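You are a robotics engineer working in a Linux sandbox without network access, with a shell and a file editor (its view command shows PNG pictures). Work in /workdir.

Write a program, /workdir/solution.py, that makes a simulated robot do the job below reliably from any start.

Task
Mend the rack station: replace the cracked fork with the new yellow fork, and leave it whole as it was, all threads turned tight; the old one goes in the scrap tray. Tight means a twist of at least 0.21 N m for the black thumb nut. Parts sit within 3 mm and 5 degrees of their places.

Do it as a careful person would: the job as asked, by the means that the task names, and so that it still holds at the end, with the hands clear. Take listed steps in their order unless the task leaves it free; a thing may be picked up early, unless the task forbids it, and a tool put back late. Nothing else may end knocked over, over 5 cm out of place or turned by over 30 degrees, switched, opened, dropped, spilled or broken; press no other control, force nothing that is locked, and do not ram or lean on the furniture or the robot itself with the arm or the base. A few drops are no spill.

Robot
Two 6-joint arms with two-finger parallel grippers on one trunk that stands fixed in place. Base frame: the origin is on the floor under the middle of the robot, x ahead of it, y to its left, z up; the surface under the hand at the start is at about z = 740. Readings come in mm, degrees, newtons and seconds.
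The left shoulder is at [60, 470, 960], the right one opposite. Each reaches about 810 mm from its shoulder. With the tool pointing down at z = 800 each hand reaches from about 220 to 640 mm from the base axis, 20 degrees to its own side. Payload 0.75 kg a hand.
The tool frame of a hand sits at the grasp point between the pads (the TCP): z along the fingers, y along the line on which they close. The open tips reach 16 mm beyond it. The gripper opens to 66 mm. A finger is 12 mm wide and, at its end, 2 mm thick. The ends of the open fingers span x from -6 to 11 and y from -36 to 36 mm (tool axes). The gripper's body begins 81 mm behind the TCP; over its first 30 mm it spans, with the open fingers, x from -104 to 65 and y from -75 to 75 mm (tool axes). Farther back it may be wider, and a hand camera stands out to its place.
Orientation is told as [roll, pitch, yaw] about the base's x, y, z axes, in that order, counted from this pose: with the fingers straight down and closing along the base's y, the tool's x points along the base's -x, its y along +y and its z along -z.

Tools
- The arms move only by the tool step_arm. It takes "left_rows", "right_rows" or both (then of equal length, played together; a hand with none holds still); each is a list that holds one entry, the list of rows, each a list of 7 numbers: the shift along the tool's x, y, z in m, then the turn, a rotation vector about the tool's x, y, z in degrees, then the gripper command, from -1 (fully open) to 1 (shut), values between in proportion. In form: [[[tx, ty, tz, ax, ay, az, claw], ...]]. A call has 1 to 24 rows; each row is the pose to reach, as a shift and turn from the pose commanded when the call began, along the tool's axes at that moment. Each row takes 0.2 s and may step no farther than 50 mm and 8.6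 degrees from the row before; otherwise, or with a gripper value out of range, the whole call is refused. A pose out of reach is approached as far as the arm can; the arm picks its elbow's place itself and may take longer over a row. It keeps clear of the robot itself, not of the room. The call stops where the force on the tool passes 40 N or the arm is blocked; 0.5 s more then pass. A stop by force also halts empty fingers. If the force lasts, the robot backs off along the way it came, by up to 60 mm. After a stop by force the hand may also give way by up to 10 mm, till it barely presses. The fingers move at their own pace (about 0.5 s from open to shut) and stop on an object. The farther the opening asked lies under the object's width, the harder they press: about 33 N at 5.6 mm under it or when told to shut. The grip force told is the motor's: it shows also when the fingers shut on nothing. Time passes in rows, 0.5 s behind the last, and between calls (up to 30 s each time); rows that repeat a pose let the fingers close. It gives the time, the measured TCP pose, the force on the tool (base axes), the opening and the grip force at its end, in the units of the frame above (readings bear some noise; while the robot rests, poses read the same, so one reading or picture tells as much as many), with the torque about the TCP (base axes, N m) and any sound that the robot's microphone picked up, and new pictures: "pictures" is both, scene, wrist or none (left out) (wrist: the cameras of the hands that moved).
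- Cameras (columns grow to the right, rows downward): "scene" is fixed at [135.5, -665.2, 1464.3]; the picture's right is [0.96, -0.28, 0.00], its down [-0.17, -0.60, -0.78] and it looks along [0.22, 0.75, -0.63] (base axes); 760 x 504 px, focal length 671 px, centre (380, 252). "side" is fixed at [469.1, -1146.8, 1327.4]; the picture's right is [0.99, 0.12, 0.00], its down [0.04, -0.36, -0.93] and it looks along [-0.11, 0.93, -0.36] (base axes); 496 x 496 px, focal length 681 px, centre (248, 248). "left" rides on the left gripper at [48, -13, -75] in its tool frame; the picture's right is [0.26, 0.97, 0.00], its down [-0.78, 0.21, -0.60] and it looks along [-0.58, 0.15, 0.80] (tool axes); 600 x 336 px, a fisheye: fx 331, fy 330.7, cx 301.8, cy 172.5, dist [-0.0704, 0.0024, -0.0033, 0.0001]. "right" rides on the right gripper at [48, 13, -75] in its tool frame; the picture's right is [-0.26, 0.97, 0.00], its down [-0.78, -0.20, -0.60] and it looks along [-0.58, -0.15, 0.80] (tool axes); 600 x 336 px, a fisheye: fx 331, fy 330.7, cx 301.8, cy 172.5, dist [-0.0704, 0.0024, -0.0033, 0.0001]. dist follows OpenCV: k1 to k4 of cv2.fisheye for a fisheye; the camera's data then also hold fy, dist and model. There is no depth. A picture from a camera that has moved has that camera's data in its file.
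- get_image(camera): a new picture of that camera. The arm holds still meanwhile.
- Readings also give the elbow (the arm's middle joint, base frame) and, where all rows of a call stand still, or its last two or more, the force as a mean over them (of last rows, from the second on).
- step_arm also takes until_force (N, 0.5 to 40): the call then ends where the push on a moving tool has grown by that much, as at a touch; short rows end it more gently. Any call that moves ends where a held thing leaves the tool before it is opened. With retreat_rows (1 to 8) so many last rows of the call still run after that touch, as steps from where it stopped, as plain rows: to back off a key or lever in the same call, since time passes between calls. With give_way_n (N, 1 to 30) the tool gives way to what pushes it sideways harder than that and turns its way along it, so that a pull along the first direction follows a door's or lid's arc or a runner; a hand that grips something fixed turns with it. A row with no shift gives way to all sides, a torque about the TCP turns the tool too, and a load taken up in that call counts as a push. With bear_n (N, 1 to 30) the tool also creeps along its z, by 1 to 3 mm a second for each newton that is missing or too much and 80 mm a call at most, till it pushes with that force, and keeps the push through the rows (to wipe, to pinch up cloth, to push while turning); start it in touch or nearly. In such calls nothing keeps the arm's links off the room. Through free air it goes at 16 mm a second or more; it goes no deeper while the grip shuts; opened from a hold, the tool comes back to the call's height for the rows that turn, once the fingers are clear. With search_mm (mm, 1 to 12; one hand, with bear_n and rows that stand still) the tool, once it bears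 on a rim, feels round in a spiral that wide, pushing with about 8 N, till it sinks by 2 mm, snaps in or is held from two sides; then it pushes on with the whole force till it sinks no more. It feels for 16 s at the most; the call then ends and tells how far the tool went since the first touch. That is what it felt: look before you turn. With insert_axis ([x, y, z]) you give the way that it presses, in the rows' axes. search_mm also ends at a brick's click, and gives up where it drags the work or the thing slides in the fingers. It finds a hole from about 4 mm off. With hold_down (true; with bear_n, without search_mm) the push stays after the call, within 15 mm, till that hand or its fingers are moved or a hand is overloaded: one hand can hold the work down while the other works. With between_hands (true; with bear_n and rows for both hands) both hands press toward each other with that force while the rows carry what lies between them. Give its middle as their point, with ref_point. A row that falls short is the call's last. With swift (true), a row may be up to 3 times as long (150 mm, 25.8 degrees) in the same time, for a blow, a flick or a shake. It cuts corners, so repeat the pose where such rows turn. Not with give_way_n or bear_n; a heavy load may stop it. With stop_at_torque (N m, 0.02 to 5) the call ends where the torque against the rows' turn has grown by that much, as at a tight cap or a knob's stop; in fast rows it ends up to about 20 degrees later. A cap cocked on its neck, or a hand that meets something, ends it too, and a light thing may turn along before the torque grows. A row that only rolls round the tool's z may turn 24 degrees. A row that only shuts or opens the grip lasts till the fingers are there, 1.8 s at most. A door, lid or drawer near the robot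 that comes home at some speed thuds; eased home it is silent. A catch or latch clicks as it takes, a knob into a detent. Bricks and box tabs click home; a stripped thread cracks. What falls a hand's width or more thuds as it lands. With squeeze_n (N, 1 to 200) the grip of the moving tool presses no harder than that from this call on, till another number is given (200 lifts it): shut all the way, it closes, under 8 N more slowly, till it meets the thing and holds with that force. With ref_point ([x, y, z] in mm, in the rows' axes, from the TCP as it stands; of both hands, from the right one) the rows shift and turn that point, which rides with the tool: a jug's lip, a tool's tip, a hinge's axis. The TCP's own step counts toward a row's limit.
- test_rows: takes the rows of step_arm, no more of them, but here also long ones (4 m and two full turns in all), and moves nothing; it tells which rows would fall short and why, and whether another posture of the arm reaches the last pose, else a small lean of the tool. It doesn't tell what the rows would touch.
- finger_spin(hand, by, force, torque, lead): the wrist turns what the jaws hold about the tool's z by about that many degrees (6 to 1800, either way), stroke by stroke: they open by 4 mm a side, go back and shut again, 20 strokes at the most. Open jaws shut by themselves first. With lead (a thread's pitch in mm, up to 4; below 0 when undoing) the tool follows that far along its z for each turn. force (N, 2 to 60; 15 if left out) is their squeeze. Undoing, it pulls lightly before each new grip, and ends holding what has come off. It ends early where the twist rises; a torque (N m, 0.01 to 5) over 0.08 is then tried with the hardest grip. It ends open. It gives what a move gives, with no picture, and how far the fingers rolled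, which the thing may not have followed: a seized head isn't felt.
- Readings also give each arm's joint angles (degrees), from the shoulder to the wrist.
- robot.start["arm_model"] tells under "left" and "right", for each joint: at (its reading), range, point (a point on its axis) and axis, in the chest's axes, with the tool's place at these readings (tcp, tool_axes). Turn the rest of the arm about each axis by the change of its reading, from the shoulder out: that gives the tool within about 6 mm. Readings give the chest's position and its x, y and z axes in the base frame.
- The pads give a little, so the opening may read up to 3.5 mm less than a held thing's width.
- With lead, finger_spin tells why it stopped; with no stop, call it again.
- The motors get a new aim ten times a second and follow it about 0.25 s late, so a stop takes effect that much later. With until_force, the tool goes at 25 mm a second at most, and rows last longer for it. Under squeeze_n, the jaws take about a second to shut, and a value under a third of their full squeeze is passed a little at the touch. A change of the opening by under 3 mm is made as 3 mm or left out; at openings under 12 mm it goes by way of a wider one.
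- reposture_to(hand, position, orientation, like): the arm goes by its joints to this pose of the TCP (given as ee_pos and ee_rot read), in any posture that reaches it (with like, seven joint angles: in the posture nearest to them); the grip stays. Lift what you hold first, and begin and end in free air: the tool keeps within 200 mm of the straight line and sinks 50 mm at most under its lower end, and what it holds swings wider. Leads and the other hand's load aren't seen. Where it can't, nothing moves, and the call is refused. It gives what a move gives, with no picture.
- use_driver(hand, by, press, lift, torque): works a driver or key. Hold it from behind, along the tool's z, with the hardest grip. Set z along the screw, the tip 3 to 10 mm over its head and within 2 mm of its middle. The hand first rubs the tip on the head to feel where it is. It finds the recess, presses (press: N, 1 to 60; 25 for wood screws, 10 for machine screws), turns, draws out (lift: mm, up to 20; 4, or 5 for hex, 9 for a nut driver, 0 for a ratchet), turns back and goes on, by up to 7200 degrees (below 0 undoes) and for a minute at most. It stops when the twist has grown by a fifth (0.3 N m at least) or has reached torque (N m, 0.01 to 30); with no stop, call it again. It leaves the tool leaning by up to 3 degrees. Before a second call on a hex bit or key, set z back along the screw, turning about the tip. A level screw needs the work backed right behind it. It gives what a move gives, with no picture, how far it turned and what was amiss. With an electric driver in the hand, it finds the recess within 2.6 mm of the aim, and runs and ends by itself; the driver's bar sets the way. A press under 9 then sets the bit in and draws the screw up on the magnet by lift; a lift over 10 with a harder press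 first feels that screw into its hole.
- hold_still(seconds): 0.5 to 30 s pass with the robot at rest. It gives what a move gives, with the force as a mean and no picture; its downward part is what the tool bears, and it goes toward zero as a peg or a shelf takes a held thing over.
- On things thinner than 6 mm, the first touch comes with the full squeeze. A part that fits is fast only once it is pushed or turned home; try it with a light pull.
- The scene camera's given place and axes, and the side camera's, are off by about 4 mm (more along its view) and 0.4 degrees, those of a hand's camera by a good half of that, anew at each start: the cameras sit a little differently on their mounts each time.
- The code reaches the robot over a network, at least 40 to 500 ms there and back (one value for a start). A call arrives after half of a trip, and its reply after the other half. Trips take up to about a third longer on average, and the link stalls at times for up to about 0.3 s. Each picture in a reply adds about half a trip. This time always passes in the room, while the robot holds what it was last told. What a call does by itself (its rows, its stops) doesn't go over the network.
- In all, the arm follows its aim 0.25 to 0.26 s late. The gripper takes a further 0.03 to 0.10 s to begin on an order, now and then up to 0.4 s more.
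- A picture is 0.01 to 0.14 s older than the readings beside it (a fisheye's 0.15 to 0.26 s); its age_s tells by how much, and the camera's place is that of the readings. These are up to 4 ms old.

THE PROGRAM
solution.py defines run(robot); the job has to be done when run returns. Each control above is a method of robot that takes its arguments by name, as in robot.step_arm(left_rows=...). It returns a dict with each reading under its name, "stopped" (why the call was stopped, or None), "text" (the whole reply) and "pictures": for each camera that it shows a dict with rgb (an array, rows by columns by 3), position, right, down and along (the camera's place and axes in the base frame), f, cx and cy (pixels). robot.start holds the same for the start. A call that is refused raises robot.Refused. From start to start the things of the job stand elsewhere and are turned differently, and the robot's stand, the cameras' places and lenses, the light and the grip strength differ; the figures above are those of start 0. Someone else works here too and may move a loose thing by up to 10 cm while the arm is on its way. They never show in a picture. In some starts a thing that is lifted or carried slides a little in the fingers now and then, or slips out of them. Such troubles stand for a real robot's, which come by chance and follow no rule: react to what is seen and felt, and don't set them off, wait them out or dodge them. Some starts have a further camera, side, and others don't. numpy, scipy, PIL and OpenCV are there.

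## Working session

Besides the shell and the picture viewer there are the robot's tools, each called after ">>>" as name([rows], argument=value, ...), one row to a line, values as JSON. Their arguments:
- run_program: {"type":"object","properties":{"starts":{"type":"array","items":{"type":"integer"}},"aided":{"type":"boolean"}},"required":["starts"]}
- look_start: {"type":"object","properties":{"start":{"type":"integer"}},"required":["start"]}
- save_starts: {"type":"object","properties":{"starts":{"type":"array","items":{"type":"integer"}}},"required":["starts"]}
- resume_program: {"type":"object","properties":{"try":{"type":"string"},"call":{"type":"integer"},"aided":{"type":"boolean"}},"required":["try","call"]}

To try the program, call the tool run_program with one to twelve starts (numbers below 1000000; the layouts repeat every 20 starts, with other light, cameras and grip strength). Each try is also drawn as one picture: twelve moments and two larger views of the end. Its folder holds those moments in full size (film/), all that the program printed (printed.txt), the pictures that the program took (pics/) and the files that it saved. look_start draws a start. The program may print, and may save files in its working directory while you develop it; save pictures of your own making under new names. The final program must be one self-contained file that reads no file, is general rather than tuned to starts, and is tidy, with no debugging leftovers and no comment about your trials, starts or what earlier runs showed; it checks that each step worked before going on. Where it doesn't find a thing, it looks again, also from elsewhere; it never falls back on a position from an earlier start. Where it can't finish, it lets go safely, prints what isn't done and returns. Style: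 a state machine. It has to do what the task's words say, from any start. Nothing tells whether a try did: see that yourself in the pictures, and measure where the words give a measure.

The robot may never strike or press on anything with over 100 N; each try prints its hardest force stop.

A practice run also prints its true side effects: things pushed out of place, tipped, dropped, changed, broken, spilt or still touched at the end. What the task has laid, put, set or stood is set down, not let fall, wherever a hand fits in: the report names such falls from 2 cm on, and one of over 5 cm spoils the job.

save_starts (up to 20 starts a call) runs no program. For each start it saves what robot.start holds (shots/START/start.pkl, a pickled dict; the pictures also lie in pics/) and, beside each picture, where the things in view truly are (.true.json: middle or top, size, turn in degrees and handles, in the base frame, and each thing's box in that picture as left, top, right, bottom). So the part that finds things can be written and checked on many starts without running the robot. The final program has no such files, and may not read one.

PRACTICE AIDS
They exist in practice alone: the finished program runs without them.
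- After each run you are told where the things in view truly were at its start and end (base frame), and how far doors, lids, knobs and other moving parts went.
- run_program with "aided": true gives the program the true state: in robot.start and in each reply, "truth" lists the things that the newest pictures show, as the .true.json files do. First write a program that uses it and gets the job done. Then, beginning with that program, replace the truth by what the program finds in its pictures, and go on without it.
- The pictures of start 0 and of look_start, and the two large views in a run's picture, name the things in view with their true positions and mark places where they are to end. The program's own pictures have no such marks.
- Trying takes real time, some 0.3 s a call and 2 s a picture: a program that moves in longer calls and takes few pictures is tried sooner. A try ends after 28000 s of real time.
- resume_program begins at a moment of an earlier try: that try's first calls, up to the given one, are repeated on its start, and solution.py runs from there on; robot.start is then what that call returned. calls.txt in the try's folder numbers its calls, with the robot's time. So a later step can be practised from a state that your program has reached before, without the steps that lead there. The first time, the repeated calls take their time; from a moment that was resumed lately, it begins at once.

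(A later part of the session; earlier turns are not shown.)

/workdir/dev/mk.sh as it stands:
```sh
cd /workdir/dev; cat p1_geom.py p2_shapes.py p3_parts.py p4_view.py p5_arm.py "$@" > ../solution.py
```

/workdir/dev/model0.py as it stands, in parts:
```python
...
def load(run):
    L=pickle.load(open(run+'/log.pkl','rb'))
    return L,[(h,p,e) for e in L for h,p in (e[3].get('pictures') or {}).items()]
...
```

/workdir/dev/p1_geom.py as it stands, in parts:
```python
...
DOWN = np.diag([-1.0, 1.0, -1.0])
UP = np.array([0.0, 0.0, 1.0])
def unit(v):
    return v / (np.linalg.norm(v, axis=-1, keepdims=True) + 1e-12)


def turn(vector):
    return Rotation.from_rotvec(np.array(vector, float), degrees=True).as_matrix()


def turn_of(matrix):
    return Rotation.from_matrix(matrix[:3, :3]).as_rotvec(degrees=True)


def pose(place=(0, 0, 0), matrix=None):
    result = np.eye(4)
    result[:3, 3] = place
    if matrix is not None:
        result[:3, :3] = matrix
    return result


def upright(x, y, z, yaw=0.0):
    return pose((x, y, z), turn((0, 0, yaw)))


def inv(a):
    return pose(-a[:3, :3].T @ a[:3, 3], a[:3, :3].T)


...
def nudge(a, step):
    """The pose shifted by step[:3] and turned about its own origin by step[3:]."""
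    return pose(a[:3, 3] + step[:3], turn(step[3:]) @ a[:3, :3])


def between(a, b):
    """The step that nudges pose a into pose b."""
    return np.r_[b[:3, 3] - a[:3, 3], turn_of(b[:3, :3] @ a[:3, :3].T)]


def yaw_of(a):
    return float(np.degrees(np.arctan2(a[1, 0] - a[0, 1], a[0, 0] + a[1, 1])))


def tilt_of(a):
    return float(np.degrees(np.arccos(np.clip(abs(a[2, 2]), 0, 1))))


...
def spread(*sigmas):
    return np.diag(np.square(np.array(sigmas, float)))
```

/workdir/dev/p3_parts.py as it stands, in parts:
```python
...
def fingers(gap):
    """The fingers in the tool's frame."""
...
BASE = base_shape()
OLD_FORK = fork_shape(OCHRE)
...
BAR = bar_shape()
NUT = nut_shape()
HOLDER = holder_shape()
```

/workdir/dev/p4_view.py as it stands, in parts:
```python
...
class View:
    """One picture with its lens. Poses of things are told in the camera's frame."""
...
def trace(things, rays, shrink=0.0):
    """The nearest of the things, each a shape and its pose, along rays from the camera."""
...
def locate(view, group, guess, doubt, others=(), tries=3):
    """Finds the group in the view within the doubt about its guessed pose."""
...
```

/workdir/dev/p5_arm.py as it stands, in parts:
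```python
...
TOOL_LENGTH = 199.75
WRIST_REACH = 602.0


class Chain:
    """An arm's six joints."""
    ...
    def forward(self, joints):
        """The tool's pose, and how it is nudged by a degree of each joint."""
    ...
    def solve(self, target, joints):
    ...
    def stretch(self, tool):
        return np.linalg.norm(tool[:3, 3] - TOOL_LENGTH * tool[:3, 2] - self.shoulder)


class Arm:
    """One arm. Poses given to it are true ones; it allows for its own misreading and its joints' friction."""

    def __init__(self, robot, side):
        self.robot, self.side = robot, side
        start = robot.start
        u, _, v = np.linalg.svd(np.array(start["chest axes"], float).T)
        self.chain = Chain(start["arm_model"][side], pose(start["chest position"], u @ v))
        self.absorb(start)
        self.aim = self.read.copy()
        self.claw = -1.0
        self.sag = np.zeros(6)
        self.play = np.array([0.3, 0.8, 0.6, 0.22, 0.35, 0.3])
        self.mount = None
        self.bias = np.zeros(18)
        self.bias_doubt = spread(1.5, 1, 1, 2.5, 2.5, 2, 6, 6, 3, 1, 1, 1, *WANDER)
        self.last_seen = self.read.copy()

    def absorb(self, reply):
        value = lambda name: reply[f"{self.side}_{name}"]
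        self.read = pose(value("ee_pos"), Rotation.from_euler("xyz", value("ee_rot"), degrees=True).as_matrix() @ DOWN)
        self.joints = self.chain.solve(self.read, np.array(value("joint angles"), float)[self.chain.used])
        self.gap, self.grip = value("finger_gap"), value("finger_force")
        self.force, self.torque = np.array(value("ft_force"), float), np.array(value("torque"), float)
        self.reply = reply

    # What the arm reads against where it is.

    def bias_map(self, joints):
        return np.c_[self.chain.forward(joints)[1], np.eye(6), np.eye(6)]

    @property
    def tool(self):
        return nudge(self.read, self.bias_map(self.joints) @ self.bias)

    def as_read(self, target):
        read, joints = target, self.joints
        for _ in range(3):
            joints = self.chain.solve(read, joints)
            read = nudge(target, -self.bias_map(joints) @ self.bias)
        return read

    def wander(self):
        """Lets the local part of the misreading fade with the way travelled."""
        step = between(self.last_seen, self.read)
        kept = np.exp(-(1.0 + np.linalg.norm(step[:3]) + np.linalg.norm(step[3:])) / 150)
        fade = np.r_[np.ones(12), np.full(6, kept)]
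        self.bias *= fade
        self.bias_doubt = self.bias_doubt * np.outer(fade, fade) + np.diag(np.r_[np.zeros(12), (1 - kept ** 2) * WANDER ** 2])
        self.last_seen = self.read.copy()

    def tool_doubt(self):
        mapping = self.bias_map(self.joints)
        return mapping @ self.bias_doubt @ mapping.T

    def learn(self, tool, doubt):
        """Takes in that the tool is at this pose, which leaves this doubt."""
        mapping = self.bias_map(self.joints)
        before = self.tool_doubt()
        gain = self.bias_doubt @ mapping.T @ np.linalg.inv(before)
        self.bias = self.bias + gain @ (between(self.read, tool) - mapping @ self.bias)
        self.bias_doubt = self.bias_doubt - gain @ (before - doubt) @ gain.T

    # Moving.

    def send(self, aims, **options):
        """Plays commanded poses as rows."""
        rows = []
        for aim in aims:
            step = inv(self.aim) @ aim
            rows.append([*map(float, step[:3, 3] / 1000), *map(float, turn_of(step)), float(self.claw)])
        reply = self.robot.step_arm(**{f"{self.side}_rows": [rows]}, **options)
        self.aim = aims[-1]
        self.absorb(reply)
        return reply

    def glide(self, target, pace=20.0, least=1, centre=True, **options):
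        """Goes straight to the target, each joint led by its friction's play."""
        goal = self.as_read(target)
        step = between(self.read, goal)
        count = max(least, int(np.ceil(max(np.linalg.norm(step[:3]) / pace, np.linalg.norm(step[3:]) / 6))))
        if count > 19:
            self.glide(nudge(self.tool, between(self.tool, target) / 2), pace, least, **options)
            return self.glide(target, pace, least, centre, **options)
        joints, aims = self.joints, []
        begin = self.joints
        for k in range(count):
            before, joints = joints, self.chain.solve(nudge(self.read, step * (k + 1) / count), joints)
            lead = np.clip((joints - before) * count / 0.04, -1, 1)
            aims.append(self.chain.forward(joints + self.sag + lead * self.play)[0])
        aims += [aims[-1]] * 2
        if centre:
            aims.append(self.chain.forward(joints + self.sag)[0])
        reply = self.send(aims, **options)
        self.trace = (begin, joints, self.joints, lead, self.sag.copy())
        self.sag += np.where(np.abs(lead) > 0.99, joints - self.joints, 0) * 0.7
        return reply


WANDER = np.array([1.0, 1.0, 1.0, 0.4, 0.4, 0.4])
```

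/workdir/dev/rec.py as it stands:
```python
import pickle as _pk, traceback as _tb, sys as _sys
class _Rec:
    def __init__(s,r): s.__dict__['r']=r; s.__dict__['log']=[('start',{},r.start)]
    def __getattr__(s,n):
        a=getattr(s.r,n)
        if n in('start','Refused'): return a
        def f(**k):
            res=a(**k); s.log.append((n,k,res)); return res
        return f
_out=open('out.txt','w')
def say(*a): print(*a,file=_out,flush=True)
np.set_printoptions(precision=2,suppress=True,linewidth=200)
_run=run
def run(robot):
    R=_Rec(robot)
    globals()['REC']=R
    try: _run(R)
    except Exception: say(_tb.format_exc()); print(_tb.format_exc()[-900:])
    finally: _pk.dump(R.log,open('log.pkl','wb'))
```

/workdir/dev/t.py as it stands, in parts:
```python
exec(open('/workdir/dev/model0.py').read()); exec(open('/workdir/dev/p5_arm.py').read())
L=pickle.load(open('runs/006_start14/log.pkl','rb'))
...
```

```bash
cd /workdir && cat runs/007_start0/out.txt
```

```text
[[-5.94 -0.78 -3.66 -2.34 -2.47 -0.  ]
 [ 5.93 -0.78 -3.66  2.34 -2.46 -0.  ]
 [ 0.   -8.39 -4.94  0.01  0.02  0.  ]
 [ 0.   -0.71 -0.71  0.67 -0.71 -0.01]
 [ 0.    0.71  0.71  0.67  0.71 -0.  ]
 [ 1.    0.   -0.   -0.32  0.   -1.  ]]
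[ 1.  1.  1.  1. -1.  1.]
A 0 0 [-0.23 -0.24 -0.56 -0.07  0.24 -0.07] [3.21 0.1  4.85] [0. 0. 0. 0. 0. 0.]
A 0 1 [ 0.02  0.05 -0.07  0.07 -0.05 -0.16] [ 0.11  0.6  -0.05] [ 0.23  0.24  0.56  0.07 -0.24  0.07]
A 0 2 [ 0.03 -0.15  0.08  0.01  0.13  0.07] [-0.69 -0.3   0.85] [ 0.22  0.19  0.64  0.   -0.19  0.24]
A 0 3 [-0.01 -0.07  0.1  -0.18 -0.1   0.19] [ 0.41 -0.5   0.15] [ 0.19  0.34  0.56 -0.01 -0.32  0.17]
A 1 0 [ 0.05  0.31 -0.28  0.01  0.19  0.02] [-0.02  0.63 -1.2 ] [ 0.2   0.41  0.46  0.17 -0.21 -0.03]
A 1 1 [ 0.05 -0.02  0.14  0.06 -0.25  0.01] [-0.32  0.63 -0.5 ] [ 0.15  0.11  0.73  0.16 -0.4  -0.04]
A 1 2 [-0.12 -0.27  0.37  0.05 -0.02 -0.16] [-0.52 -1.67  0.4 ] [ 0.09  0.13  0.6   0.1  -0.15 -0.05]
A 1 3 [-0.06 -0.22  0.13  0.3  -0.04 -0.08] [-0.52  0.13  1.2 ] [ 0.21  0.4   0.22  0.04 -0.13  0.11]
A 2 0 [ 0.03  0.43 -0.33 -0.22  0.06 -0.09] [ 1.06  0.39 -2.03] [ 0.27  0.62  0.1  -0.26 -0.09  0.19]
A 2 1 [ 0.07 -0.1  -0.08 -0.22  0.13 -0.05] [ 0.16 -0.01  1.27] [ 0.24  0.18  0.42 -0.03 -0.14  0.28]
A 2 2 [-0.12  0.11 -0.21  0.35 -0.   -0.12] [0.56 0.79 0.07] [ 0.17  0.28  0.51  0.19 -0.27  0.33]
A 2 3 [ 0.05 -0.15  0.22 -0.03  0.01 -0.03] [-0.94 -0.51  0.17] [ 0.29  0.17  0.72 -0.16 -0.27  0.45]
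B 0 0 [ 0.19 -0.15  0.08  0.13  0.54  0.11] [-2.93 -0.1   0.9 ] [ 0.  -0.4  0.2  0.   0.   0. ]
B 0 1 [-0.27  0.49 -0.32 -0.04 -0.07 -0.09] [ 2.67 -0.7  -2.5 ] [-0.19 -0.25  0.12 -0.13 -0.54 -0.11]
B 0 2 [ 0.29 -0.12  0.16  0.02 -0.29  0.15] [-1.53  2.    0.2 ] [ 0.08 -0.74  0.44 -0.09 -0.47 -0.01]
B 0 3 [-0.08 -0.16 -0.1  -0.04  0.37 -0.01] [ 0.17 -1.    1.9 ] [-0.21 -0.62  0.29 -0.11 -0.18 -0.16]
B 1 0 [-0.04  0.1   0.35  0.09 -0.41 -0.22] [-0.29 -0.4  -2.63] [-0.13 -0.46  0.39 -0.06 -0.54 -0.15]
B 1 1 [-0.2  -0.15 -0.   -0.03 -0.3  -0.24] [ 2.11 -0.4   1.27] [-0.09 -0.56  0.04 -0.15 -0.14  0.07]
B 1 2 [ 0.29  0.07 -0.28  0.07  0.71  0.4 ] [-2.69  1.1   0.77] [ 0.11 -0.41  0.05 -0.12  0.16  0.32]
B 1 3 [-0.13 -0.23  0.39  0.04 -0.21 -0.1 ] [-0.09 -1.4  -0.03] [-0.18 -0.49  0.32 -0.19 -0.54 -0.09]
B 2 0 [ 0.03  0.15 -0.21 -0.24  0.03 -0.06] [ 0.97  0.17 -0.19] [-0.05 -0.26 -0.07 -0.24 -0.34  0.01]
B 2 1 [-0.11  0.1  -0.23 -0.05  0.02  0.14] [ 1.47 -0.03  0.31] [-0.08 -0.41  0.14  0.   -0.37  0.07]
B 2 2 [-0.03  0.05  0.18  0.19 -0.32 -0.16] [-0.13  0.37 -1.29] [ 0.02 -0.51  0.38  0.05 -0.39 -0.08]
B 2 3 [ 0.12  0.14 -0.09  0.13 -0.01  0.11] [-0.73  1.27 -0.69] [ 0.06 -0.56  0.2  -0.14 -0.07  0.09]
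C 0 0 [-0.17 -0.44 -0.07  0.06 -0.14 -0.18] [1.78 0.07 4.03] [0. 0. 0. 0. 0. 0.]
C 0 1 [ 0.12  0.21 -0.56 -0.11  0.54  0.15] [0.08 0.97 1.03] [ 0.17  0.44  0.07 -0.06  0.14  0.18]
C 0 2 [ 0.05 -0.03  0.21 -0.11  0.01  0.09] [-0.82 -0.73 -0.77] [ 0.05  0.23  0.63  0.05 -0.4   0.03]
C 0 3 [-0.15  0.29 -0.8   0.04  0.3  -0.16] [2.68 1.17 1.53] [-0.    0.26  0.42  0.16 -0.41 -0.05]
C 1 0 [-0.17 -0.2   0.46  0.11 -0.21 -0.1 ] [-0.24 -1.78 -0.62] [ 0.14 -0.03  1.21  0.12 -0.72  0.1 ]
C 1 1 [-0.01 -0.15  0.08 -0.21 -0.07 -0.34] [ 0.56 -0.58  0.88] [ 0.32  0.17  0.75  0.01 -0.5   0.21]
C 1 2 [-0.11 -0.04  0.11  0.39  0.08 -0.22] [-0.84 -0.28 -0.22] [ 0.33  0.33  0.67  0.23 -0.43  0.55]
C 1 3 [ 0.15  0.04  0.24 -0.03 -0.28  0.47] [-1.04  0.62 -1.52] [ 0.44  0.37  0.56 -0.16 -0.51  0.77]
C 2 0 [-0.02  0.22 -0.17 -0.19  0.34  0.04] [ 0.22 -0.96 -0.97] [ 0.28  0.33  0.31 -0.13 -0.22  0.3 ]
C 2 1 [ 0.07  0.13  0.12  0.02 -0.62  0.06] [ 0.52  1.44 -1.67] [ 0.31  0.11  0.49  0.06 -0.57  0.26]
C 2 2 [-0.02  0.24 -0.6   0.11  0.39 -0.06] [0.92 1.14 0.93] [ 0.24 -0.02  0.36  0.03  0.05  0.2 ]
C 2 3 [ 0.08 -0.55  0.64 -0.26 -0.33  0.07] [-0.98 -1.26  1.43] [ 0.27 -0.26  0.96 -0.07 -0.34  0.26]
D 0 0 [-0.31 -0.43 -0.29  0.11  0.07 -0.5 ] [ 2.77 -0.45  5.06] [0. 0. 0. 0. 0. 0.]
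D 0 1 [-0.06  0.04 -0.05  0.08  0.02  0.07] [ 0.27 -0.05 -0.04] [ 0.31  0.43  0.29 -0.11 -0.07  0.5 ]
D 0 2 [ 0.17 -0.11  0.1  -0.2  -0.09  0.08] [-0.63  0.45  0.36] [ 0.37  0.4   0.34 -0.19 -0.09  0.43]
D 0 3 [-0.16  0.23 -0.36  0.12  0.22  0.25] [ 1.27 -0.05 -0.14] [ 0.2   0.5   0.24  0.02 -0.    0.35]
D 1 0 [ 0.08 -0.21  0.67  0.01 -0.34  0.04] [-1.99 -0.96 -1.57] [ 0.36  0.27  0.6  -0.11 -0.23  0.1 ]
D 1 1 [ 0.03  0.24 -0.43 -0.08  0.13  0.02] [1.11 1.04 0.13] [ 0.28  0.48 -0.07 -0.12  0.11  0.06]
D 1 2 [-0.05 -0.12 -0.24 -0.03  0.17 -0.48] [0.91 0.14 2.13] [ 0.25  0.24  0.36 -0.04 -0.03  0.04]
D 1 3 [ 0.12 -0.15  0.3  -0.12 -0.08  0.62] [-1.19 -0.36 -0.27] [ 0.31  0.36  0.6  -0.02 -0.19  0.52]
D 2 0 [ 0.02  0.3  -0.33 -0.05  0.25 -0.1 ] [ 0.38  0.39 -0.84] [ 0.19  0.5   0.3   0.11 -0.11 -0.11]
D 2 1 [-0.   -0.04  0.25 -0.09 -0.09  0.09] [-0.42 -0.91 -0.94] [ 0.17  0.2   0.63  0.15 -0.36 -0.  ]
D 2 2 [-0.14  0.1  -0.2   0.2   0.1  -0.34] [0.78 0.09 0.16] [ 0.17  0.24  0.38  0.25 -0.27 -0.09]
D 2 3 [ 0.12 -0.31  0.38 -0.04 -0.31  0.19] [-1.02  0.19  0.66] [ 0.31  0.14  0.58  0.05 -0.37  0.26]
```

```bash
cd /workdir
python3 - <<'EOF'
s=open('dev/p5_arm.py').read()
head=s[:s.index('class Arm:')]
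head=head.replace("WRIST_REACH = 602.0\n","WRIST_REACH = 602.0\nFULL_GAP = 66.0\nWANDER = np.array([1.0, 1.0, 1.0, 0.4, 0.4, 0.4])\n")
body='''class Arm:
    """One arm. Poses given to it are true ones; it allows for its own misreading and its joints' friction."""

    def __init__(self, robot, side):
        self.robot, self.side = robot, side
        start = robot.start
        u, _, v = np.linalg.svd(np.array(start["chest axes"], float).T)
        self.chain = Chain(start["arm_model"][side], pose(start["chest position"], u @ v))
        self.absorb(start)
        self.aim = self.read.copy()
        self.claw = -1.0
        self.sag = np.array([0.0, -0.4, 0.2, 0.0, 0.0, 0.0])
        self.play = np.array([0.22, 0.7, 0.45, 0.08, 0.2, 0.25])
        self.bias = np.zeros(18)
        self.bias_doubt = spread(1.5, 1, 1, 2.5, 2.5, 2, 6, 6, 3, 1, 1, 1, *WANDER)
        self.last_seen = self.read.copy()
        view = View(start["pictures"][side])
        self.mount = inv(locate(view, fingers(self.gap), inv(view.told) @ self.read, spread(2, 2, 2.5, .25, .25, .25)).at)

    def absorb(self, reply):
        def value(name):
            return reply[f"{self.side}_{name}"]

        self.read = pose(value("ee_pos"), Rotation.from_euler("xyz", value("ee_rot"), degrees=True).as_matrix() @ DOWN)
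        self.joints = self.chain.solve(self.read, np.array(value("joint angles"), float)[self.chain.used])
        self.gap, self.grip = value("finger_gap"), value("finger_force")
        self.force, self.torque = np.array(value("ft_force"), float), np.array(value("torque"), float)

    # What the arm reads against where it is.

    def bias_map(self, joints):
        return np.c_[self.chain.forward(joints)[1], np.eye(6), np.eye(6)]

    @property
    def tool(self):
        return nudge(self.read, self.bias_map(self.joints) @ self.bias)

    def as_read(self, target):
        read, joints = target, self.joints
        for _ in range(3):
            joints = self.chain.solve(read, joints)
            read = nudge(target, -self.bias_map(joints) @ self.bias)
        return read

    def wander(self):
        """Lets the local part of the misreading fade with the way travelled."""
        step = between(self.last_seen, self.read)
        kept = np.exp(-(1.0 + np.linalg.norm(step[:3]) + np.linalg.norm(step[3:])) / 150)
        fade = np.r_[np.ones(12), np.full(6, kept)]
        self.bias *= fade
        self.bias_doubt *= np.outer(fade, fade)
        self.bias_doubt[12:, 12:] += (1 - kept ** 2) * spread(*WANDER)
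        self.last_seen = self.read.copy()

    def tool_doubt(self):
        mapping = self.bias_map(self.joints)
        return mapping @ self.bias_doubt @ mapping.T

    def learn(self, tool, doubt):
        """Takes in that the tool is at this pose, which leaves this doubt."""
        mapping = self.bias_map(self.joints)
        before = self.tool_doubt()
        gain = self.bias_doubt @ mapping.T @ np.linalg.inv(before)
        self.bias = self.bias + gain @ (between(self.read, tool) - mapping @ self.bias)
        self.bias_doubt = self.bias_doubt - gain @ (before - doubt) @ gain.T

    # Seeing.

    def look(self):
        view = View(self.robot.get_image(camera=self.side)["pictures"][self.side])
        view.blockers = [(shape, inv(self.mount) @ place) for shape, place in fingers(self.gap)]
        self.wander()
        return view

    def sight(self, view, group, at, doubt=np.zeros((6, 6)), others=(), least=0.5):
        """Finds a group near the pose at, and learns from that where the tool is. Gives its pose and the fit."""
        tool, own = self.tool, self.tool_doubt()
        back = inv(tool @ self.mount)
        turned = np.kron(np.eye(2), back[:3, :3])
        lever = np.eye(6)
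        lever[:3, 3:] = np.radians(1) * np.cross(np.eye(3), at[:3, 3] - tool[:3, 3]).T
        moved = -turned @ lever
        prior = moved @ own @ moved.T + turned @ doubt @ turned.T
        fit = locate(view, group, back @ at, prior, [(shape, back @ place) for shape, place in others])
        if fit.score < least:
            return None, fit
        known = np.linalg.inv(prior)
        at = nudge(at, doubt @ turned.T @ known @ between(back @ at, fit.at))
        gain = own @ moved.T @ known
        self.learn(at @ inv(self.mount @ fit.at), own - gain @ (prior - fit.doubt) @ gain.T)
        return at, fit

    # Moving.

    def within_reach(self, target, lift=0.0):
        """The target, leant about the TCP as little as lets the arm reach it and a lift above it."""
        axis = unit(np.cross(target[:3, 3] - self.chain.shoulder, UP))
        for lean in np.arange(0, 45, 0.5):
            leant = nudge(target, np.r_[0, 0, 0, lean * axis])
            if self.chain.stretch(self.as_read(raised(leant, lift))) <= WRIST_REACH:
                break
        return leant

    def send(self, aims, **options):
        """Plays commanded poses as rows."""
        rows = []
        for aim in aims:
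            step = inv(self.aim) @ aim
            rows.append([*map(float, step[:3, 3] / 1000), *map(float, turn_of(step)), float(self.claw)])
        reply = self.robot.step_arm(**{f"{self.side}_rows": [rows]}, **options)
        self.aim = aims[-1]
        self.absorb(reply)
        return reply

    def play_joints(self, path, **options):
        """Plays commanded joint angles, in as many rows and calls as they need."""
        aims, last = [], self.aim
        for joints in path:
            step = between(last, self.chain.forward(joints)[0])
            count = int(max(np.linalg.norm(step[:3]) / 48, np.linalg.norm(step[3:]) / 8.2)) + 1
            aims += [nudge(last, step * (k + 1) / count) for k in range(count)]
            last = aims[-1]
        for k in range(0, len(aims), 24):
            reply = self.send(aims[k:k + 24], **options)
            if reply["stopped"]:
                self.aim = self.read.copy()
                break
        return reply

    def go(self, target, pace=25.0, free=True, **options):
        """Goes straight to the target, each joint led by its friction's play."""
        step = between(self.read, self.as_read(target))
        count = int(max(np.linalg.norm(step[:3]) / pace, np.linalg.norm(step[3:]) / 6)) + 1
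        shares = [*np.arange(1, count) / count, 1 - 0.4 / count, 1 - 0.1 / count, 1, 1]
        joints, path, lead = self.joints, [], np.zeros(6)
        begin = self.joints
        for share in shares:
            before, joints = joints, self.chain.solve(nudge(self.read, step * share), joints)
            lead = np.clip(lead + (joints - before) / 0.15, -1, 1)
            path.append(joints + self.sag + lead * self.play)
        reply = self.play_joints(path, **options)
        self.trace = (joints - begin, joints - self.joints, lead)
        if free and not reply["stopped"]:
            self.sag += 0.6 * np.clip(joints - self.joints, -1.5, 1.5)
        return reply

    def settle(self, target, flat=0.7, height=1.0, tries=6):
        """Comes at the target anew from just above until it is met."""
        goal = self.as_read(target)
        joints = self.chain.solve(goal, self.joints)
        way = np.array([1, 1, 1, 1, -1, 1])
        for _ in range(tries):
            miss = between(self.read, goal)
            if np.linalg.norm(miss[:2]) <= flat and abs(miss[2]) <= height and np.abs(miss[3:]).max() <= flat:
                return True
            self.play_joints([joints + self.sag + way * (self.play - back * (2 * self.play + 0.3))
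                              for back in (1, 1, 0.5, 0.25, 0.1, 0, 0)])
            self.sag += 0.6 * np.clip(joints - self.joints, -1.5, 1.5)
        return False

    def fingers_to(self, gap, **options):
        self.claw = 1 - 2 * gap / FULL_GAP
        return self.send([self.aim] * 2, **options)


def raised(a, height):
    return pose((0, 0, height)) @ a


def hand_at(x, y, z, yaw, lean=0.0):
    """The tool pointing down, its fingers swung by lean away from its camera's side."""
    return upright(x, y, z, yaw) @ pose(matrix=turn((0, -lean, 0)) @ DOWN)


'''
open('dev/p5_arm.py','w').write(head+body)
EOF
cat > dev/x1.py <<'EOF'

def run(robot):
    tr={t['name']:t for t in robot.start['truth']} if isinstance(robot.start['truth'],list) else {t['name']:t for t in robot.start['truth']['things']}
    c=tr['clamp bar']['centre']; S=upright(c[0],c[1],740)
    seats=dict(fork=(OLD_FORK,pose((0,0,70))),bar=(BAR,pose((0,0,84))),l=(NUT,pose((0,48,96))),r=(NUT,pose((0,-48,96))),holder=(HOLDER,pose((-60,0,28))))
    a=Arm(robot,'right'); b=Arm(robot,'left')
    def st(tag,arm=a,rep=None):
        t=inv(S)@arm.tool
        say(len(REC.log)-1,tag,t[:3,3],'yaw %.1f tilt %.1f'%(yaw_of(t@pose(matrix=DOWN)),tilt_of(t)),'F',arm.force,'T',arm.torque,'gap',arm.gap,arm.grip,'aim-read',between(arm.read,arm.aim)[:3],rep['stopped'] if rep else '')
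    def go(T,arm=a,**k):
        r=arm.go(T,**k); st('go',arm,r); say('     miss',between(arm.tool,T),'dq',arm.trace[0],'e',arm.trace[1])
    def see(arm=a):
        v=arm.look(); t0=arm.tool
        at,f=arm.sight(v,[(BASE,pose())]+list(seats.values()),S); say(len(REC.log)-1,'see %.2f n%d'%(f.score,f.count),between(t0,arm.tool),np.sqrt(np.diag(arm.tool_doubt())))
    go(hand_at(260,250,1050,-30),b)
    yaw=60
    go(a.within_reach(S@hand_at(-60,0,215,yaw))); see()
    go(a.within_reach(S@hand_at(-60,0,180,yaw))); see()
    G=a.within_reach(S@hand_at(-60,0,104,yaw))
    go(raised(G,25)); see(); go(G,pace=10); see(); a.settle(G); st('settled'); see()
    a.fingers_to(0); st('shut'); see()
    go(raised(G,1.5),free=False)
    for x in (-8,-16,-24,-32,-42,-55):
        go(pose((x,0,1.5))@G,pace=4,free=False)
    del seats['holder']; see()
    go(pose((-55,0,10))@G); go(pose((-55,0,0))@G); see()
    P=pose((-55,-60,-28))@G
    go(raised(P,15)); a.settle(raised(P,8)); st('above'); see()
    for z in (4,1,-2,-5,-8): go(raised(P,z),pace=3,free=False)
    a.fingers_to(66); st('open'); see(); go(raised(P,85)); see()
    # nut
    G=a.within_reach(S@hand_at(0,-48,120,50),25)
    go(a.within_reach(raised(G,70))); see(); go(raised(G,25)); see(); go(G,pace=10); see(); a.settle(G); st('settled'); see()
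    a.fingers_to(0); st('shut'); see()
    for k in range(5):
        r=robot.finger_spin(hand='right',by=-900,force=25,lead=-1.25); a.absorb(r); st('spin',rep=r); say(r['text'][:400]); say([ (k,v) for k,v in r.items() if not k.startswith(('left','right','text','truth','pictures','chest'))])
        seats.pop('r',0); see()
        say([(t['name'],t['centre'],t['yaw']) for t in REC.log[-1][2]['truth'] if 'nut' in t['name']])
        if a.grip>5: break
EOF
sh dev/mk.sh x1.py rec.py; python3 -c "
import pickle
L=pickle.load(open('runs/007_start0/log.pkl','rb')); print(type(L[0][2]['truth']))"
```

```text
<class 'list'>
```

>>> run_program(starts=[0], aided=true)

```text
start 0: the program ran to its end; ended at 207 s after 59 calls; force stops 0; side effects: none; picture: runs/008_start0/film.png
truly, at the start (base frame, mm): yellow fork middle [335.0, 98.0, 747.0], turned 46.0 degrees; clamp bar middle [455.0, -10.0, 830.0], turned -90.0 degrees; empty tool holder middle [395.0, -10.0, 831.0], turned -90.0 degrees; black thumb nut middle [455.0, 38.0, 845.0], turned -90.0 degrees; black thumb nut middle [455.0, -58.0, 845.0], turned -90.0 degrees; cracked fork middle [425.0, -10.0, 817.0], turned -90.0 degrees; fork scrap top [440.0, -210.0, 744.0], turned -90.0 degrees; scrap tray middle [440.0, -210.0, 752.0], turned -90.0 degrees; flange disc middle [355.0, -380.0, 744.0], turned -90.0 degrees; long sanding strip middle [460.0, -380.0, 763.0], turned 0.0 degrees; rack station leaflet middle [637.0, -10.0, 873.0], turned -90.0 degrees; long sanding strip middle [460.0, -418.0, 763.0], turned 0.0 degrees
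truly, at the end (base frame, mm): yellow fork middle [335.0, 98.0, 747.0], turned 46.0 degrees; clamp bar middle [455.0, -10.0, 830.0], turned -90.0 degrees; empty tool holder middle [341.0, -70.0, 802.0], turned -89.0 degrees; black thumb nut middle [455.0, 38.0, 845.0], turned -90.0 degrees; black thumb nut middle [455.0, -58.0, 847.0], turned -41.0 degrees; cracked fork middle [425.0, -10.0, 817.0], turned -90.0 degrees; fork scrap top [440.0, -210.0, 744.0], turned -90.0 degrees; rack station leaflet middle [637.0, -10.0, 873.0], turned -90.0 degrees; scrap tray middle [440.0, -210.0, 752.0], turned -90.0 degrees; long sanding strip middle [460.0, -380.0, 763.0], turned 0.0 degrees; flange disc middle [355.0, -380.0, 744.0], turned -90.0 degrees; long sanding strip middle [460.0, -418.0, 763.0], turned 0.0 degrees; long sanding strip middle [460.0, -456.0, 763.0], turned 0.0 degrees; long strip rack middle [460.0, -475.0, 747.0], turned -90.0 degrees; flange disc middle [355.0, -470.0, 744.0], turned -90.0 degrees
```

```bash
cd /workdir && cut -c1-330 runs/008_start0/out.txt
```

```text
1 go [-197.5  261.4  311. ] yaw -29.9 tilt 0.7 F [ 1.3 -1.3  0.8] T [0.02 0.04 0.01] gap 66.0 0.1 aim-read [1.09 2.04 1.27] None
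     miss [ 2.5  -1.4  -1.    0.65  0.32 -0.1 ] dq [-12.97 -30.64  41.33  -0.14 -11.88 -42.78] e [-0.04  0.97 -0.77 -0.2   0.49 -0.13]
2 go [-59.6  -0.3 214.5] yaw 59.9 tilt 0.5 F [-1.8 -1.6 -1.4] T [-0.04  0.03 -0.04] gap 66.0 0.0 aim-read [-2.37  1.57 -1.2 ] None
     miss [-0.4   0.3   0.5   0.48 -0.16  0.1 ] dq [  4.14  48.26 -50.97   0.09   1.65 -55.64] e [-0.   -1.33  2.49  0.16 -1.65 -0.07]
3 see 0.70 n1017 [ 1.86 -8.65 -0.27  0.7   4.09  3.87] [0.29 0.34 0.31 0.13 0.11 0.1 ]
4 go [-58.84   0.49 177.65] yaw 60.1 tilt 0.1 F [4.3 6.1 0.5] T [-0.02  0.05  0.05] gap 66.0 0.1 aim-read [-2.99  0.77 13.23] None
     miss [-1.16 -0.49  2.35 -0.07 -0.02 -0.09] dq [  1.95  -4.11  14.44  -3.56 -12.74   5.02] e [ 0.09 -0.34  0.2  -0.05  0.19  0.17]
5 see 0.67 n953 [ 0.21  0.26 -0.1  -0.08  0.28 -0.24] [0.19 0.19 0.23 0.1  0.09 0.08]
6 go [-59.69  -0.76 130.77] yaw 59.9 tilt 0.2 F [-0.5 -0.8  0.1] T [0.01 0.   0.  ] gap 66.0 0.1 aim-read [-3.71  0.27 -3.52] None
     miss [-0.31  0.76 -1.77 -0.06  0.18  0.07] dq [ 0.14 -0.07  9.43 -0.2  -9.53  0.02] e [ 0.03  0.39 -0.4   0.12  0.17 -0.06]
7 see 0.64 n854 [ 0.25 -0.21 -0.31 -0.18  0.13 -0.11] [0.12 0.11 0.15 0.08 0.08 0.08]
8 go [-59.82   0.09 106.09] yaw 59.9 tilt 0.2 F [0.7 0.1 0.6] T [-0.05  0.04  0.05] gap 66.0 0.1 aim-read [-3.3  -0.81 -4.86] None
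     miss [-0.18 -0.09 -2.09 -0.15  0.08  0.12] dq [ 0.05  1.37  2.49  0.14 -3.9  -0.14] e [ 0.02  0.24 -0.06 -0.03 -0.01 -0.1 ]
9 see 0.63 n750 [-0.   -0.23 -0.12 -0.04  0.09 -0.04] [0.1  0.09 0.15 0.08 0.08 0.08]
11 settled [-60.27  -0.54 103.5 ] yaw 60.2 tilt 0.1 F [0.5 1.2 0.5] T [-0.06 -0.01  0.02] gap 66.0 0.1 aim-read [-3.76  0.5  -2.85] 
12 see 0.64 n725 [0.1  0.19 0.08 0.   0.05 0.01] [0.09 0.08 0.13 0.07 0.07 0.07]
13 shut [-60.37  -0.23 103.31] yaw 60.2 tilt 0.1 F [-0.1 -3.2  2.7] T [-0.01 -0.05  0.  ] gap 29.7 33.2 aim-read [-3.56  0.4  -2.55] 
14 see 0.64 n624 [ 0.05 -0.07  0.01 -0.01  0.05 -0.02] [0.09 0.07 0.13 0.07 0.06 0.07]
15 go [-61.58  -1.08 104.55] yaw 59.9 tilt 0.6 F [ -2.5  -3.4 -10.1] T [ 0.08 -0.05  0.03] gap 29.7 33.1 aim-read [ 2.15  4.28 15.32] None
     miss [ 1.58  1.08  0.95  0.52 -0.38  0.13] dq [ 0.04 -0.12 -0.2  -0.15  0.2   0.29] e [-0.06 -0.19  0.19 -0.02 -0.64 -0.18]
16 go [-64.59  -0.76 103.54] yaw 59.5 tilt 0.2 F [ 5.4  6.1 -2.4] T [-0.04  0.03  0.02] gap 29.7 32.5 aim-read [-5.6   2.96 12.81] None
     miss [-3.41  0.76  1.96  0.1   0.18  0.45] dq [ 0.61 -1.53  2.75 -0.03 -1.86  0.49] e [ 0.25 -0.48  0.53  0.21 -0.03 -0.24]
17 go [-74.16  -0.86 103.68] yaw 59.6 tilt 0.2 F [ 4.6  5.7 -2.2] T [0.04 0.   0.01] gap 29.5 33.3 aim-read [-4.36  3.13 12.58] None
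     miss [-1.84  0.86  1.82  0.19  0.06  0.42] dq [ 0.93 -1.72  2.9   0.21 -1.16  0.44] e [ 0.15 -0.32  0.25  0.15 -0.06 -0.3 ]
18 go [-80.75  -1.98 103.77] yaw 59.3 tilt 0.3 F [ 4.3  5.1 -2.5] T [ 0.    0.   -0.03] gap 29.5 32.6 aim-read [-5.84  4.13 12.37] None
     miss [-3.25  1.98  1.73  0.31  0.15  0.68] dq [ 0.84 -1.48  2.46  0.15 -1.1   0.39] e [ 0.29 -0.31  0.25  0.3  -0.11 -0.47]
19 go [-88.52  -2.61 103.27] yaw 59.4 tilt 0.5 F [ 4.5  4.5 -1.5] T [-0.05 -0.04  0.08] gap 29.5 32.8 aim-read [-6.14  4.64 12.76] None
     miss [-3.48  2.61  2.23  0.5   0.2   0.64] dq [ 0.99 -1.4   2.32  0.3  -1.09  0.24] e [ 0.3  -0.35  0.22  0.44 -0.19 -0.46]
20 go [-104.08   -2.04   99.26] yaw 59.7 tilt 1.1 F [ 2.9  4.7 -5.3] T [-0.02  0.04  0.04] gap 29.5 32.5 aim-read [-0.65  4.03 16.82] None
     miss [ 2.08  2.04  6.24  0.87 -0.59  0.28] dq [ 1.18 -1.64  2.65  0.43 -1.32  0.44] e [-0.05 -0.63 -0.05 -0.06 -0.37 -0.32]
21 go [-116.22   -2.48   95.59] yaw 59.9 tilt 1.4 F [ 2.7  5.  -5.6] T [-0.02  0.01  0.06] gap 29.5 32.6 aim-read [-1.25  4.12 20.38] None
     miss [ 1.22  2.48  9.91  1.25 -0.64  0.05] dq [ 1.13 -2.18  2.87 -0.07 -1.73  0.87] e [-0.   -1.2   0.28  0.07 -0.48 -0.09]
22 see 0.66 n309 [-0.49 -0.47  0.01 -0.04  0.08 -0.12] [0.49 0.32 0.44 0.17 0.2  0.18]
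23 go [-116.68   -2.95  104.32] yaw 60.1 tilt 1.5 F [ 0.9  2.3 -6.5] T [-0.06 -0.03 -0.02] gap 29.5 33.0 aim-read [ 2.61  5.82 24.78] None
     miss [ 1.68  2.95  9.68  1.37 -0.62 -0.12] dq [-0.04 -1.64 -0.6   0.08  0.83 -0.24] e [-0.05 -1.08  0.1   0.15 -0.51  0.02]
24 go [-115.99   -1.24  100.06] yaw 59.9 tilt 0.3 F [ 2.5  5.5 -5.5] T [-0.03  0.03 -0.03] gap 29.5 32.3 aim-read [ 1.56  3.36 20.28] None
     miss [ 0.99  1.24  3.94  0.22 -0.2   0.12] dq [-0.05 -0.39  0.8   0.15 -1.9   0.03] e [-0.   -0.16 -0.49 -0.06  0.36 -0.1 ]
25 see 0.69 n358 [-0.11  0.15  0.07 -0.03  0.01  0.04] [0.44 0.25 0.37 0.13 0.18 0.14]
26 go [-116.67  -58.49   92.12] yaw 59.8 tilt 0.1 F [ 2.1  4.8 -7.4] T [-0.04  0.02  0.  ] gap 29.5 32.4 aim-read [ 4.33  0.34 15.8 ] None
     miss [ 1.67 -1.51 -1.12  0.14  0.04  0.24] dq [-3.61 -9.03 18.69 -0.03 -9.98 -3.64] e [-0.31 -0.01  0.26  0.13 -0.35 -0.61]
32 above [-115.4   -60.62   82.7 ] yaw 60.0 tilt 0.3 F [ 0.2 -0.2  0.3] T [-0.04  0.01  0.03] gap 29.5 32.6 aim-read [-2.52  2.05  1.43] 
33 see 0.47 n246 [0. 0. 0. 0. 0. 0.] [1.12 0.95 0.88 0.34 0.35 0.38]
34 go [-116.    -61.48   79.45] yaw 60.0 tilt 0.6 F [-1.3 -3.   1. ] T [-0.04 -0.01  0.  ] gap 29.5 32.4 aim-read [0.47 3.12 2.36] None
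     miss [ 1.    1.48  0.55  0.48 -0.34 -0.02] dq [ 0.02  0.27  0.09 -0.04 -0.54  0.05] e [ 0.01 -0.1   0.06 -0.02 -0.55  0.03]
35 go [-114.99  -59.75   78.  ] yaw 60.1 tilt 0.1 F [ 0.4 -0.2 -0.3] T [0.02 0.06 0.  ] gap 29.5 32.5 aim-read [-0.98  0.43 -0.07] None
     miss [-0.01 -0.25 -1.    0.06 -0.06 -0.08] dq [ 0.01  0.2   0.17 -0.02 -0.95  0.04] e [-0.01  0.01  0.19 -0.02 -0.29  0.08]
36 go [-114.87  -59.99   75.78] yaw 60.1 tilt 0.1 F [-0.4 -0.3  0.7] T [ 0.03  0.03 -0.01] gap 29.5 32.3 aim-read [-0.94  0.55 -0.88] None
     miss [-0.13 -0.01 -1.78  0.12  0.04 -0.06] dq [-0.01  0.31  0.3  -0.02 -0.69  0.08] e [-0.03  0.11  0.18  0.11 -0.37 -0.03]
37 go [-114.86  -59.89   75.78] yaw 60.1 tilt 0.1 F [-1.7 -2.   4.9] T [-0.06  0.12  0.01] gap 29.5 32.3 aim-read [-0.97  0.46 -3.9 ] None
     miss [-0.14 -0.11 -4.78  0.12  0.03 -0.06] dq [-0.03  0.41  0.28  0.11 -0.78 -0.02] e [-0.03  0.4   0.31  0.11 -0.79 -0.03]
38 go [-114.42  -59.12   75.56] yaw 60.0 tilt 0.2 F [-1.2 -3.2  9.7] T [-0.15  0.3  -0.02] gap 29.5 32.3 aim-read [-1.34 -0.35 -6.7 ] None
     miss [-0.58 -0.88 -7.56 -0.05  0.14 -0.04] dq [-0.03  0.7   0.41  0.11 -1.19 -0.03] e [-0.04  0.65  0.46  0.11 -0.99 -0.05]
39 open [-113.55  -58.49   72.53] yaw 60.1 tilt 0.4 F [ 0.2 -0.6  0.3] T [-0.02  0.03  0.02] gap 66.0 0.0 aim-read [-2.14 -1.05 -3.7 ] 
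40 see 0.51 n294 [-0.15 -0.65 -0.24  0.03  0.04 -0.19] [0.68 0.48 0.43 0.19 0.25 0.19]
41 go [-113.48  -59.4   166.96] yaw 60.3 tilt 0.6 F [ 0.3  0.2 -2.3] T [0.02 0.02 0.01] gap 66.0 0.1 aim-read [-0.36  3.57 11.57] None
     miss [-1.52 -0.6  -5.96 -0.35  0.43 -0.33] dq [-0.   -7.27 -5.63  0.19 13.21 -0.21] e [ 0.04  0.45  0.41  0.17 -0.34  0.33]
42 see 0.78 n762 [ 0.68  0.23  0.27  0.21 -0.01  0.11] [0.44 0.38 0.34 0.12 0.14 0.12]
43 go [ -1.55 -45.32 192.07] yaw 50.2 tilt 0.3 F [-4.  -5.1 -0.7] T [ 0.03 -0.06  0.  ] gap 66.0 0.1 aim-read [ 2.52 -1.86 -0.3 ] None
     miss [ 1.55 -2.68 -2.07 -0.29  0.08 -0.25] dq [ -8.87  21.09 -42.32   0.15  21.95   1.51] e [-0.25 -0.07  0.53 -0.13 -0.2  -0.02]
44 see 0.72 n587 [ 0.04  0.18 -0.17  0.11 -0.33  0.1 ] [0.34 0.33 0.38 0.14 0.15 0.13]
45 go [ -0.25 -47.53 142.75] yaw 49.8 tilt 0.1 F [0.5 0.9 1.1] T [-0.04  0.02 -0.05] gap 66.0 0.0 aim-read [ 0.83 -2.72 -1.98] None
     miss [ 0.25 -0.47  2.25  0.05 -0.03  0.24] dq [-0.36  0.16  8.66  0.12 -8.28 -0.04] e [-0.05 -0.18 -0.08  0.01  0.21 -0.29]
46 see 0.72 n622 [ 0.32  0.34 -0.23  0.02  0.03  0.17] [0.2  0.18 0.25 0.1  0.11 0.1 ]
47 go [  0.76 -47.39 120.42] yaw 50.1 tilt 0.2 F [0.3 0.9 0.9] T [-0.02  0.04 -0.04] gap 66.0 0.1 aim-read [-1.2  -2.33 -3.29] None
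     miss [-0.76 -0.61 -0.42  0.19  0.06 -0.07] dq [-0.03  0.45  3.48 -0.04 -4.05 -0.12] e [-0.05 -0.41  0.87  0.18 -0.57  0.  ]
48 see 0.71 n611 [ 0.16  0.1   0.12 -0.02  0.04  0.03] [0.15 0.13 0.2  0.09 0.09 0.09]
52 settled [  0.39 -47.94 119.99] yaw 50.1 tilt 0.2 F [ 0.  -0.4  0.1] T [0.02 0.01 0.03] gap 66.0 0.2 aim-read [-2.77  0.99 -0.96] 
53 see 0.70 n611 [ 0.06  0.03 -0.13  0.   -0.01 -0.01] [0.12 0.11 0.16 0.07 0.08 0.08]
54 shut [ -0.05 -47.72 119.77] yaw 50.0 tilt 0.2 F [-0.2 -1.6  1. ] T [0.11 0.05 0.04] gap 28.3 33.0 aim-read [-2.27  0.79 -0.86] 
55 see 0.70 n477 [ 0.12 -0.03  0.02 -0.02 -0.02  0.  ] [0.13 0.12 0.17 0.07 0.08 0.08]
56 spin [  3.42 -47.2  129.18] yaw -162.4 tilt 0.9 F [-0.5 -0.4 -0.1] T [0.   0.01 0.04] gap 66.0 0.0 aim-read [ -5.67   0.39 -10.16] None
time_s: 173.8
left_ee_pos: [257.2, 254.3, 1051.3]
left_ee_rot: [-0.4, -0.9, -29.9]
left_ft_force: [-0.2, -0.3, 0.0]
left_mean force: [-0.02, -0.1, -0.19]
left_torque: [0.0, 0.03, 0.0]
left_finger_gap: 66.0
left_finger_force: 0.0
left_joint angles: [47.5, -13.2, 0.0, 106.0, 0.1, 86.3, 17.6]
left_elbow: [53.1, 478.1, 1266.0]
right_ee_pos: [456.4, -49.1, 870.9]
right_ee_rot: [2.5, 3.0, -165.0]
right_
[('stopped', None), ('time_s', 173.8), ('fingers rolled', -390.0), ('strokes', 7)]
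57 see 0.58 n721 [-0.37 -0.63  0.33  0.1   0.02 -0.13] [0.19 0.26 0.22 0.15 0.1  0.11]
[('black thumb nut', [455.0, 38.0, 845.0], -90.0), ('black thumb nut', [455.0, -58.0, 847.0], -55.0)]
58 spin [  2.47 -45.27 132.4 ] yaw 28.8 tilt 0.9 F [-4.2 -4.3 -0.8] T [ 0.03 -0.01  0.01] gap 0.0 25.5 aim-read [ -5.37  -2.31 -12.86] the grip shut on nothing
time_s: 206.6
left_ee_pos: [257.2, 254.3, 1051.4]
left_ee_rot: [-0.4, -0.9, -29.9]
left_ft_force: [0.7, -0.7, 0.4]
left_mean force: [-0.12, -0.15, 0.08]
left_torque: [-0.01, 0.0, 0.02]
left_finger_gap: 66.0
left_finger_force: 0.1
left_joint angles: [47.5, -13.2, 0.0, 106.0, 0.1, 86.2, 17.6]
left_elbow: [53.1, 478.1, 1266.0]
right_ee_pos: [456.1, -46.4, 873.6]
right_ee_rot: [-2.8, -2.4, 26.4]
right
[('stopped', 'the grip shut on nothing'), ('time_s', 206.6), ('fingers rolled', -12.0), ('strokes', 1)]
59 see 0.58 n485 [ 0.45  0.31 -0.15  0.01 -0.2   0.09] [0.28 0.24 0.26 0.16 0.15 0.14]
[('black thumb nut', [455.0, 38.0, 845.0], -90.0), ('black thumb nut', [455.0, -58.0, 847.0], -41.0)]
```

View /workdir/runs/008_start0/film.png

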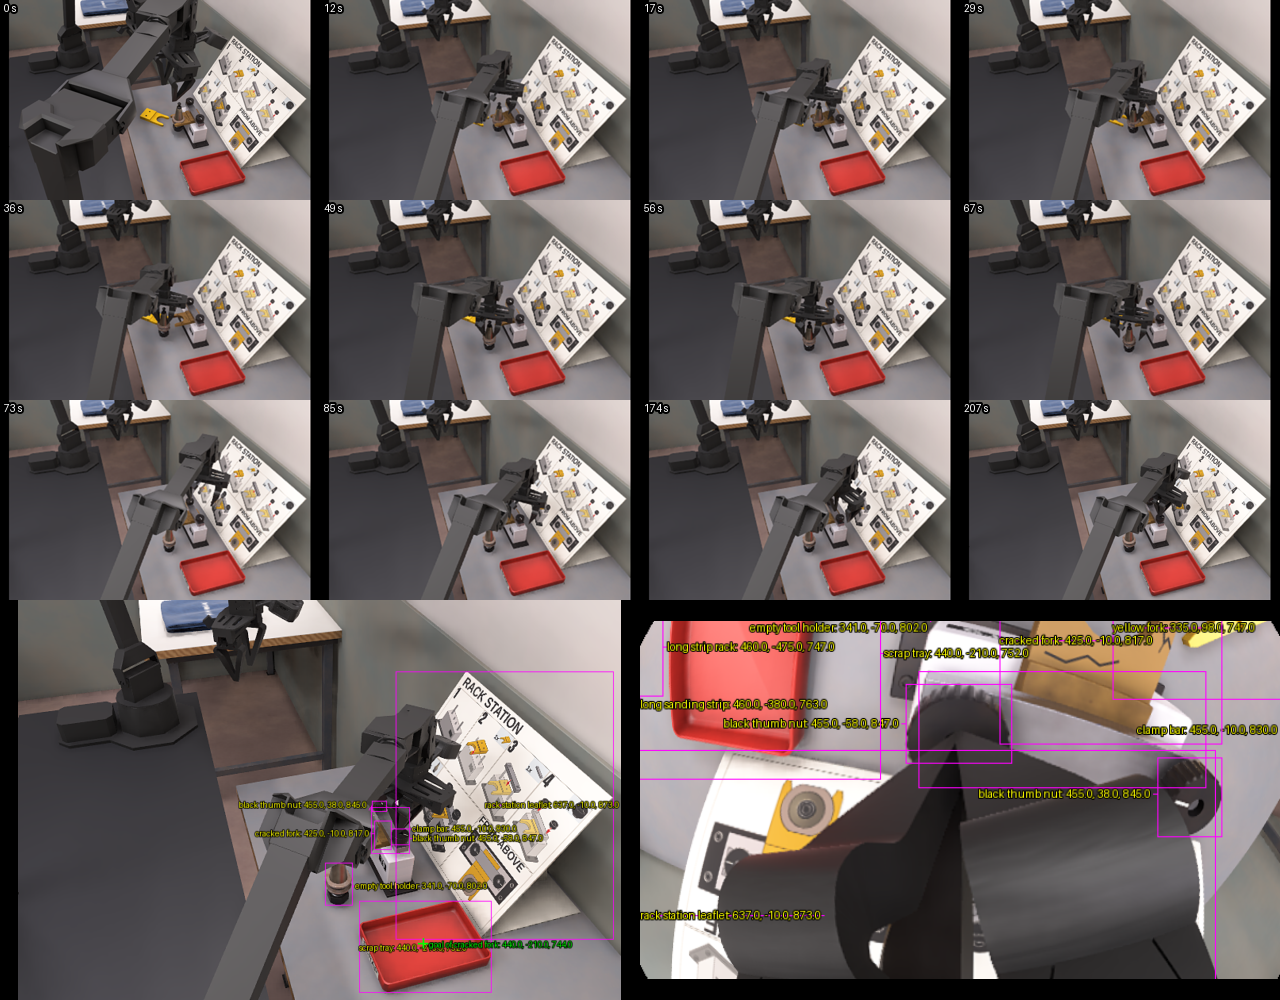

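```bash
cd /workdir && python3 -c "
import pickle
L=pickle.load(open('runs/008_start0/log.pkl','rb'))
for i in (54,56,58): print('\n'.join(l for l in L[i][2]['text'].split('\n') if not l.startswith(('left','chest'))));print()
print(L[0][2]['arm_model']['right']['range'])
print([ (t['name'],t['centre'],t['size'],t['foot_top_z']) for t in L[59][2]['truth'] if 'nut' in t['name']])
"; tail -8 runs/008_start0/calls.txt | cut -c1-200
```

```text
time_s: 89.0
right_ee_pos: [453.0, -49.5, 861.6]
right_ee_rot: [-3.7, -2.3, 47.7]
right_ft_force: [-0.2, -1.6, 1.0]
right_mean force: [-0.2, -0.98, 0.97]
right_torque: [0.11, 0.05, 0.04]
right_finger_gap: 28.3
right_finger_force: 33.0
right_joint angles: [48.2, 51.1, 0.0, 46.9, -3.7, 79.9, 1.1]
right_elbow: [241.2, -267.9, 1101.9]
right joints allow a turn about the tool's z of: [170.0, -170.0]

time_s: 173.8
right_ee_pos: [456.4, -49.1, 870.9]
right_ee_rot: [2.5, 3.0, -165.0]
right_ft_force: [-0.5, -0.4, -0.1]
right_mean force: [-0.82, -1.21, -0.61]
right_torque: [0.0, 0.01, 0.04]
right_finger_gap: 66.0
right_finger_force: 0.0
right_joint angles: [48.0, 52.7, 0.0, 41.9, -3.7, 84.2, -146.6]
right_elbow: [243.9, -266.0, 1093.9]
fingers rolled: -390.0
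strokes: 7

time_s: 206.6
right_ee_pos: [456.1, -46.4, 873.6]
right_ee_rot: [-2.8, -2.4, 26.4]
right_ft_force: [-4.2, -4.3, -0.8]
right_mean force: [-4.04, -4.21, -0.31]
right_torque: [0.03, -0.01, 0.01]
right_finger_gap: 0.0
right_finger_force: 25.5
right_joint angles: [48.1, 53.3, 0.0, 40.2, -3.5, 85.4, 22.0]
right_elbow: [243.9, -263.9, 1091.2]
fingers rolled: -12.0
strokes: 1
stopped: the grip shut on nothing

[[-175.0, 175.0], [-104.0, 70.0], [0.0, 0.0], [2.0, 178.0], [-175.0, 175.0], [-105.0, 126.0], [-175.0, 175.0]]
[('black thumb nut', [455.0, 38.0, 845.0], [30.0, 30.0, 19.0], [836.0, 855.0]), ('black thumb nut', [455.0, -58.0, 847.0], [30.0, 30.0, 19.0], [837.0, 856.0])]
52 87.0 s step_arm
53 87.3 s get_image
54 89.0 s step_arm
55 89.3 s get_image
56 173.8 s finger_spin
57 174.1 s get_image
58 206.6 s finger_spin
59 206.9 s get_image
```

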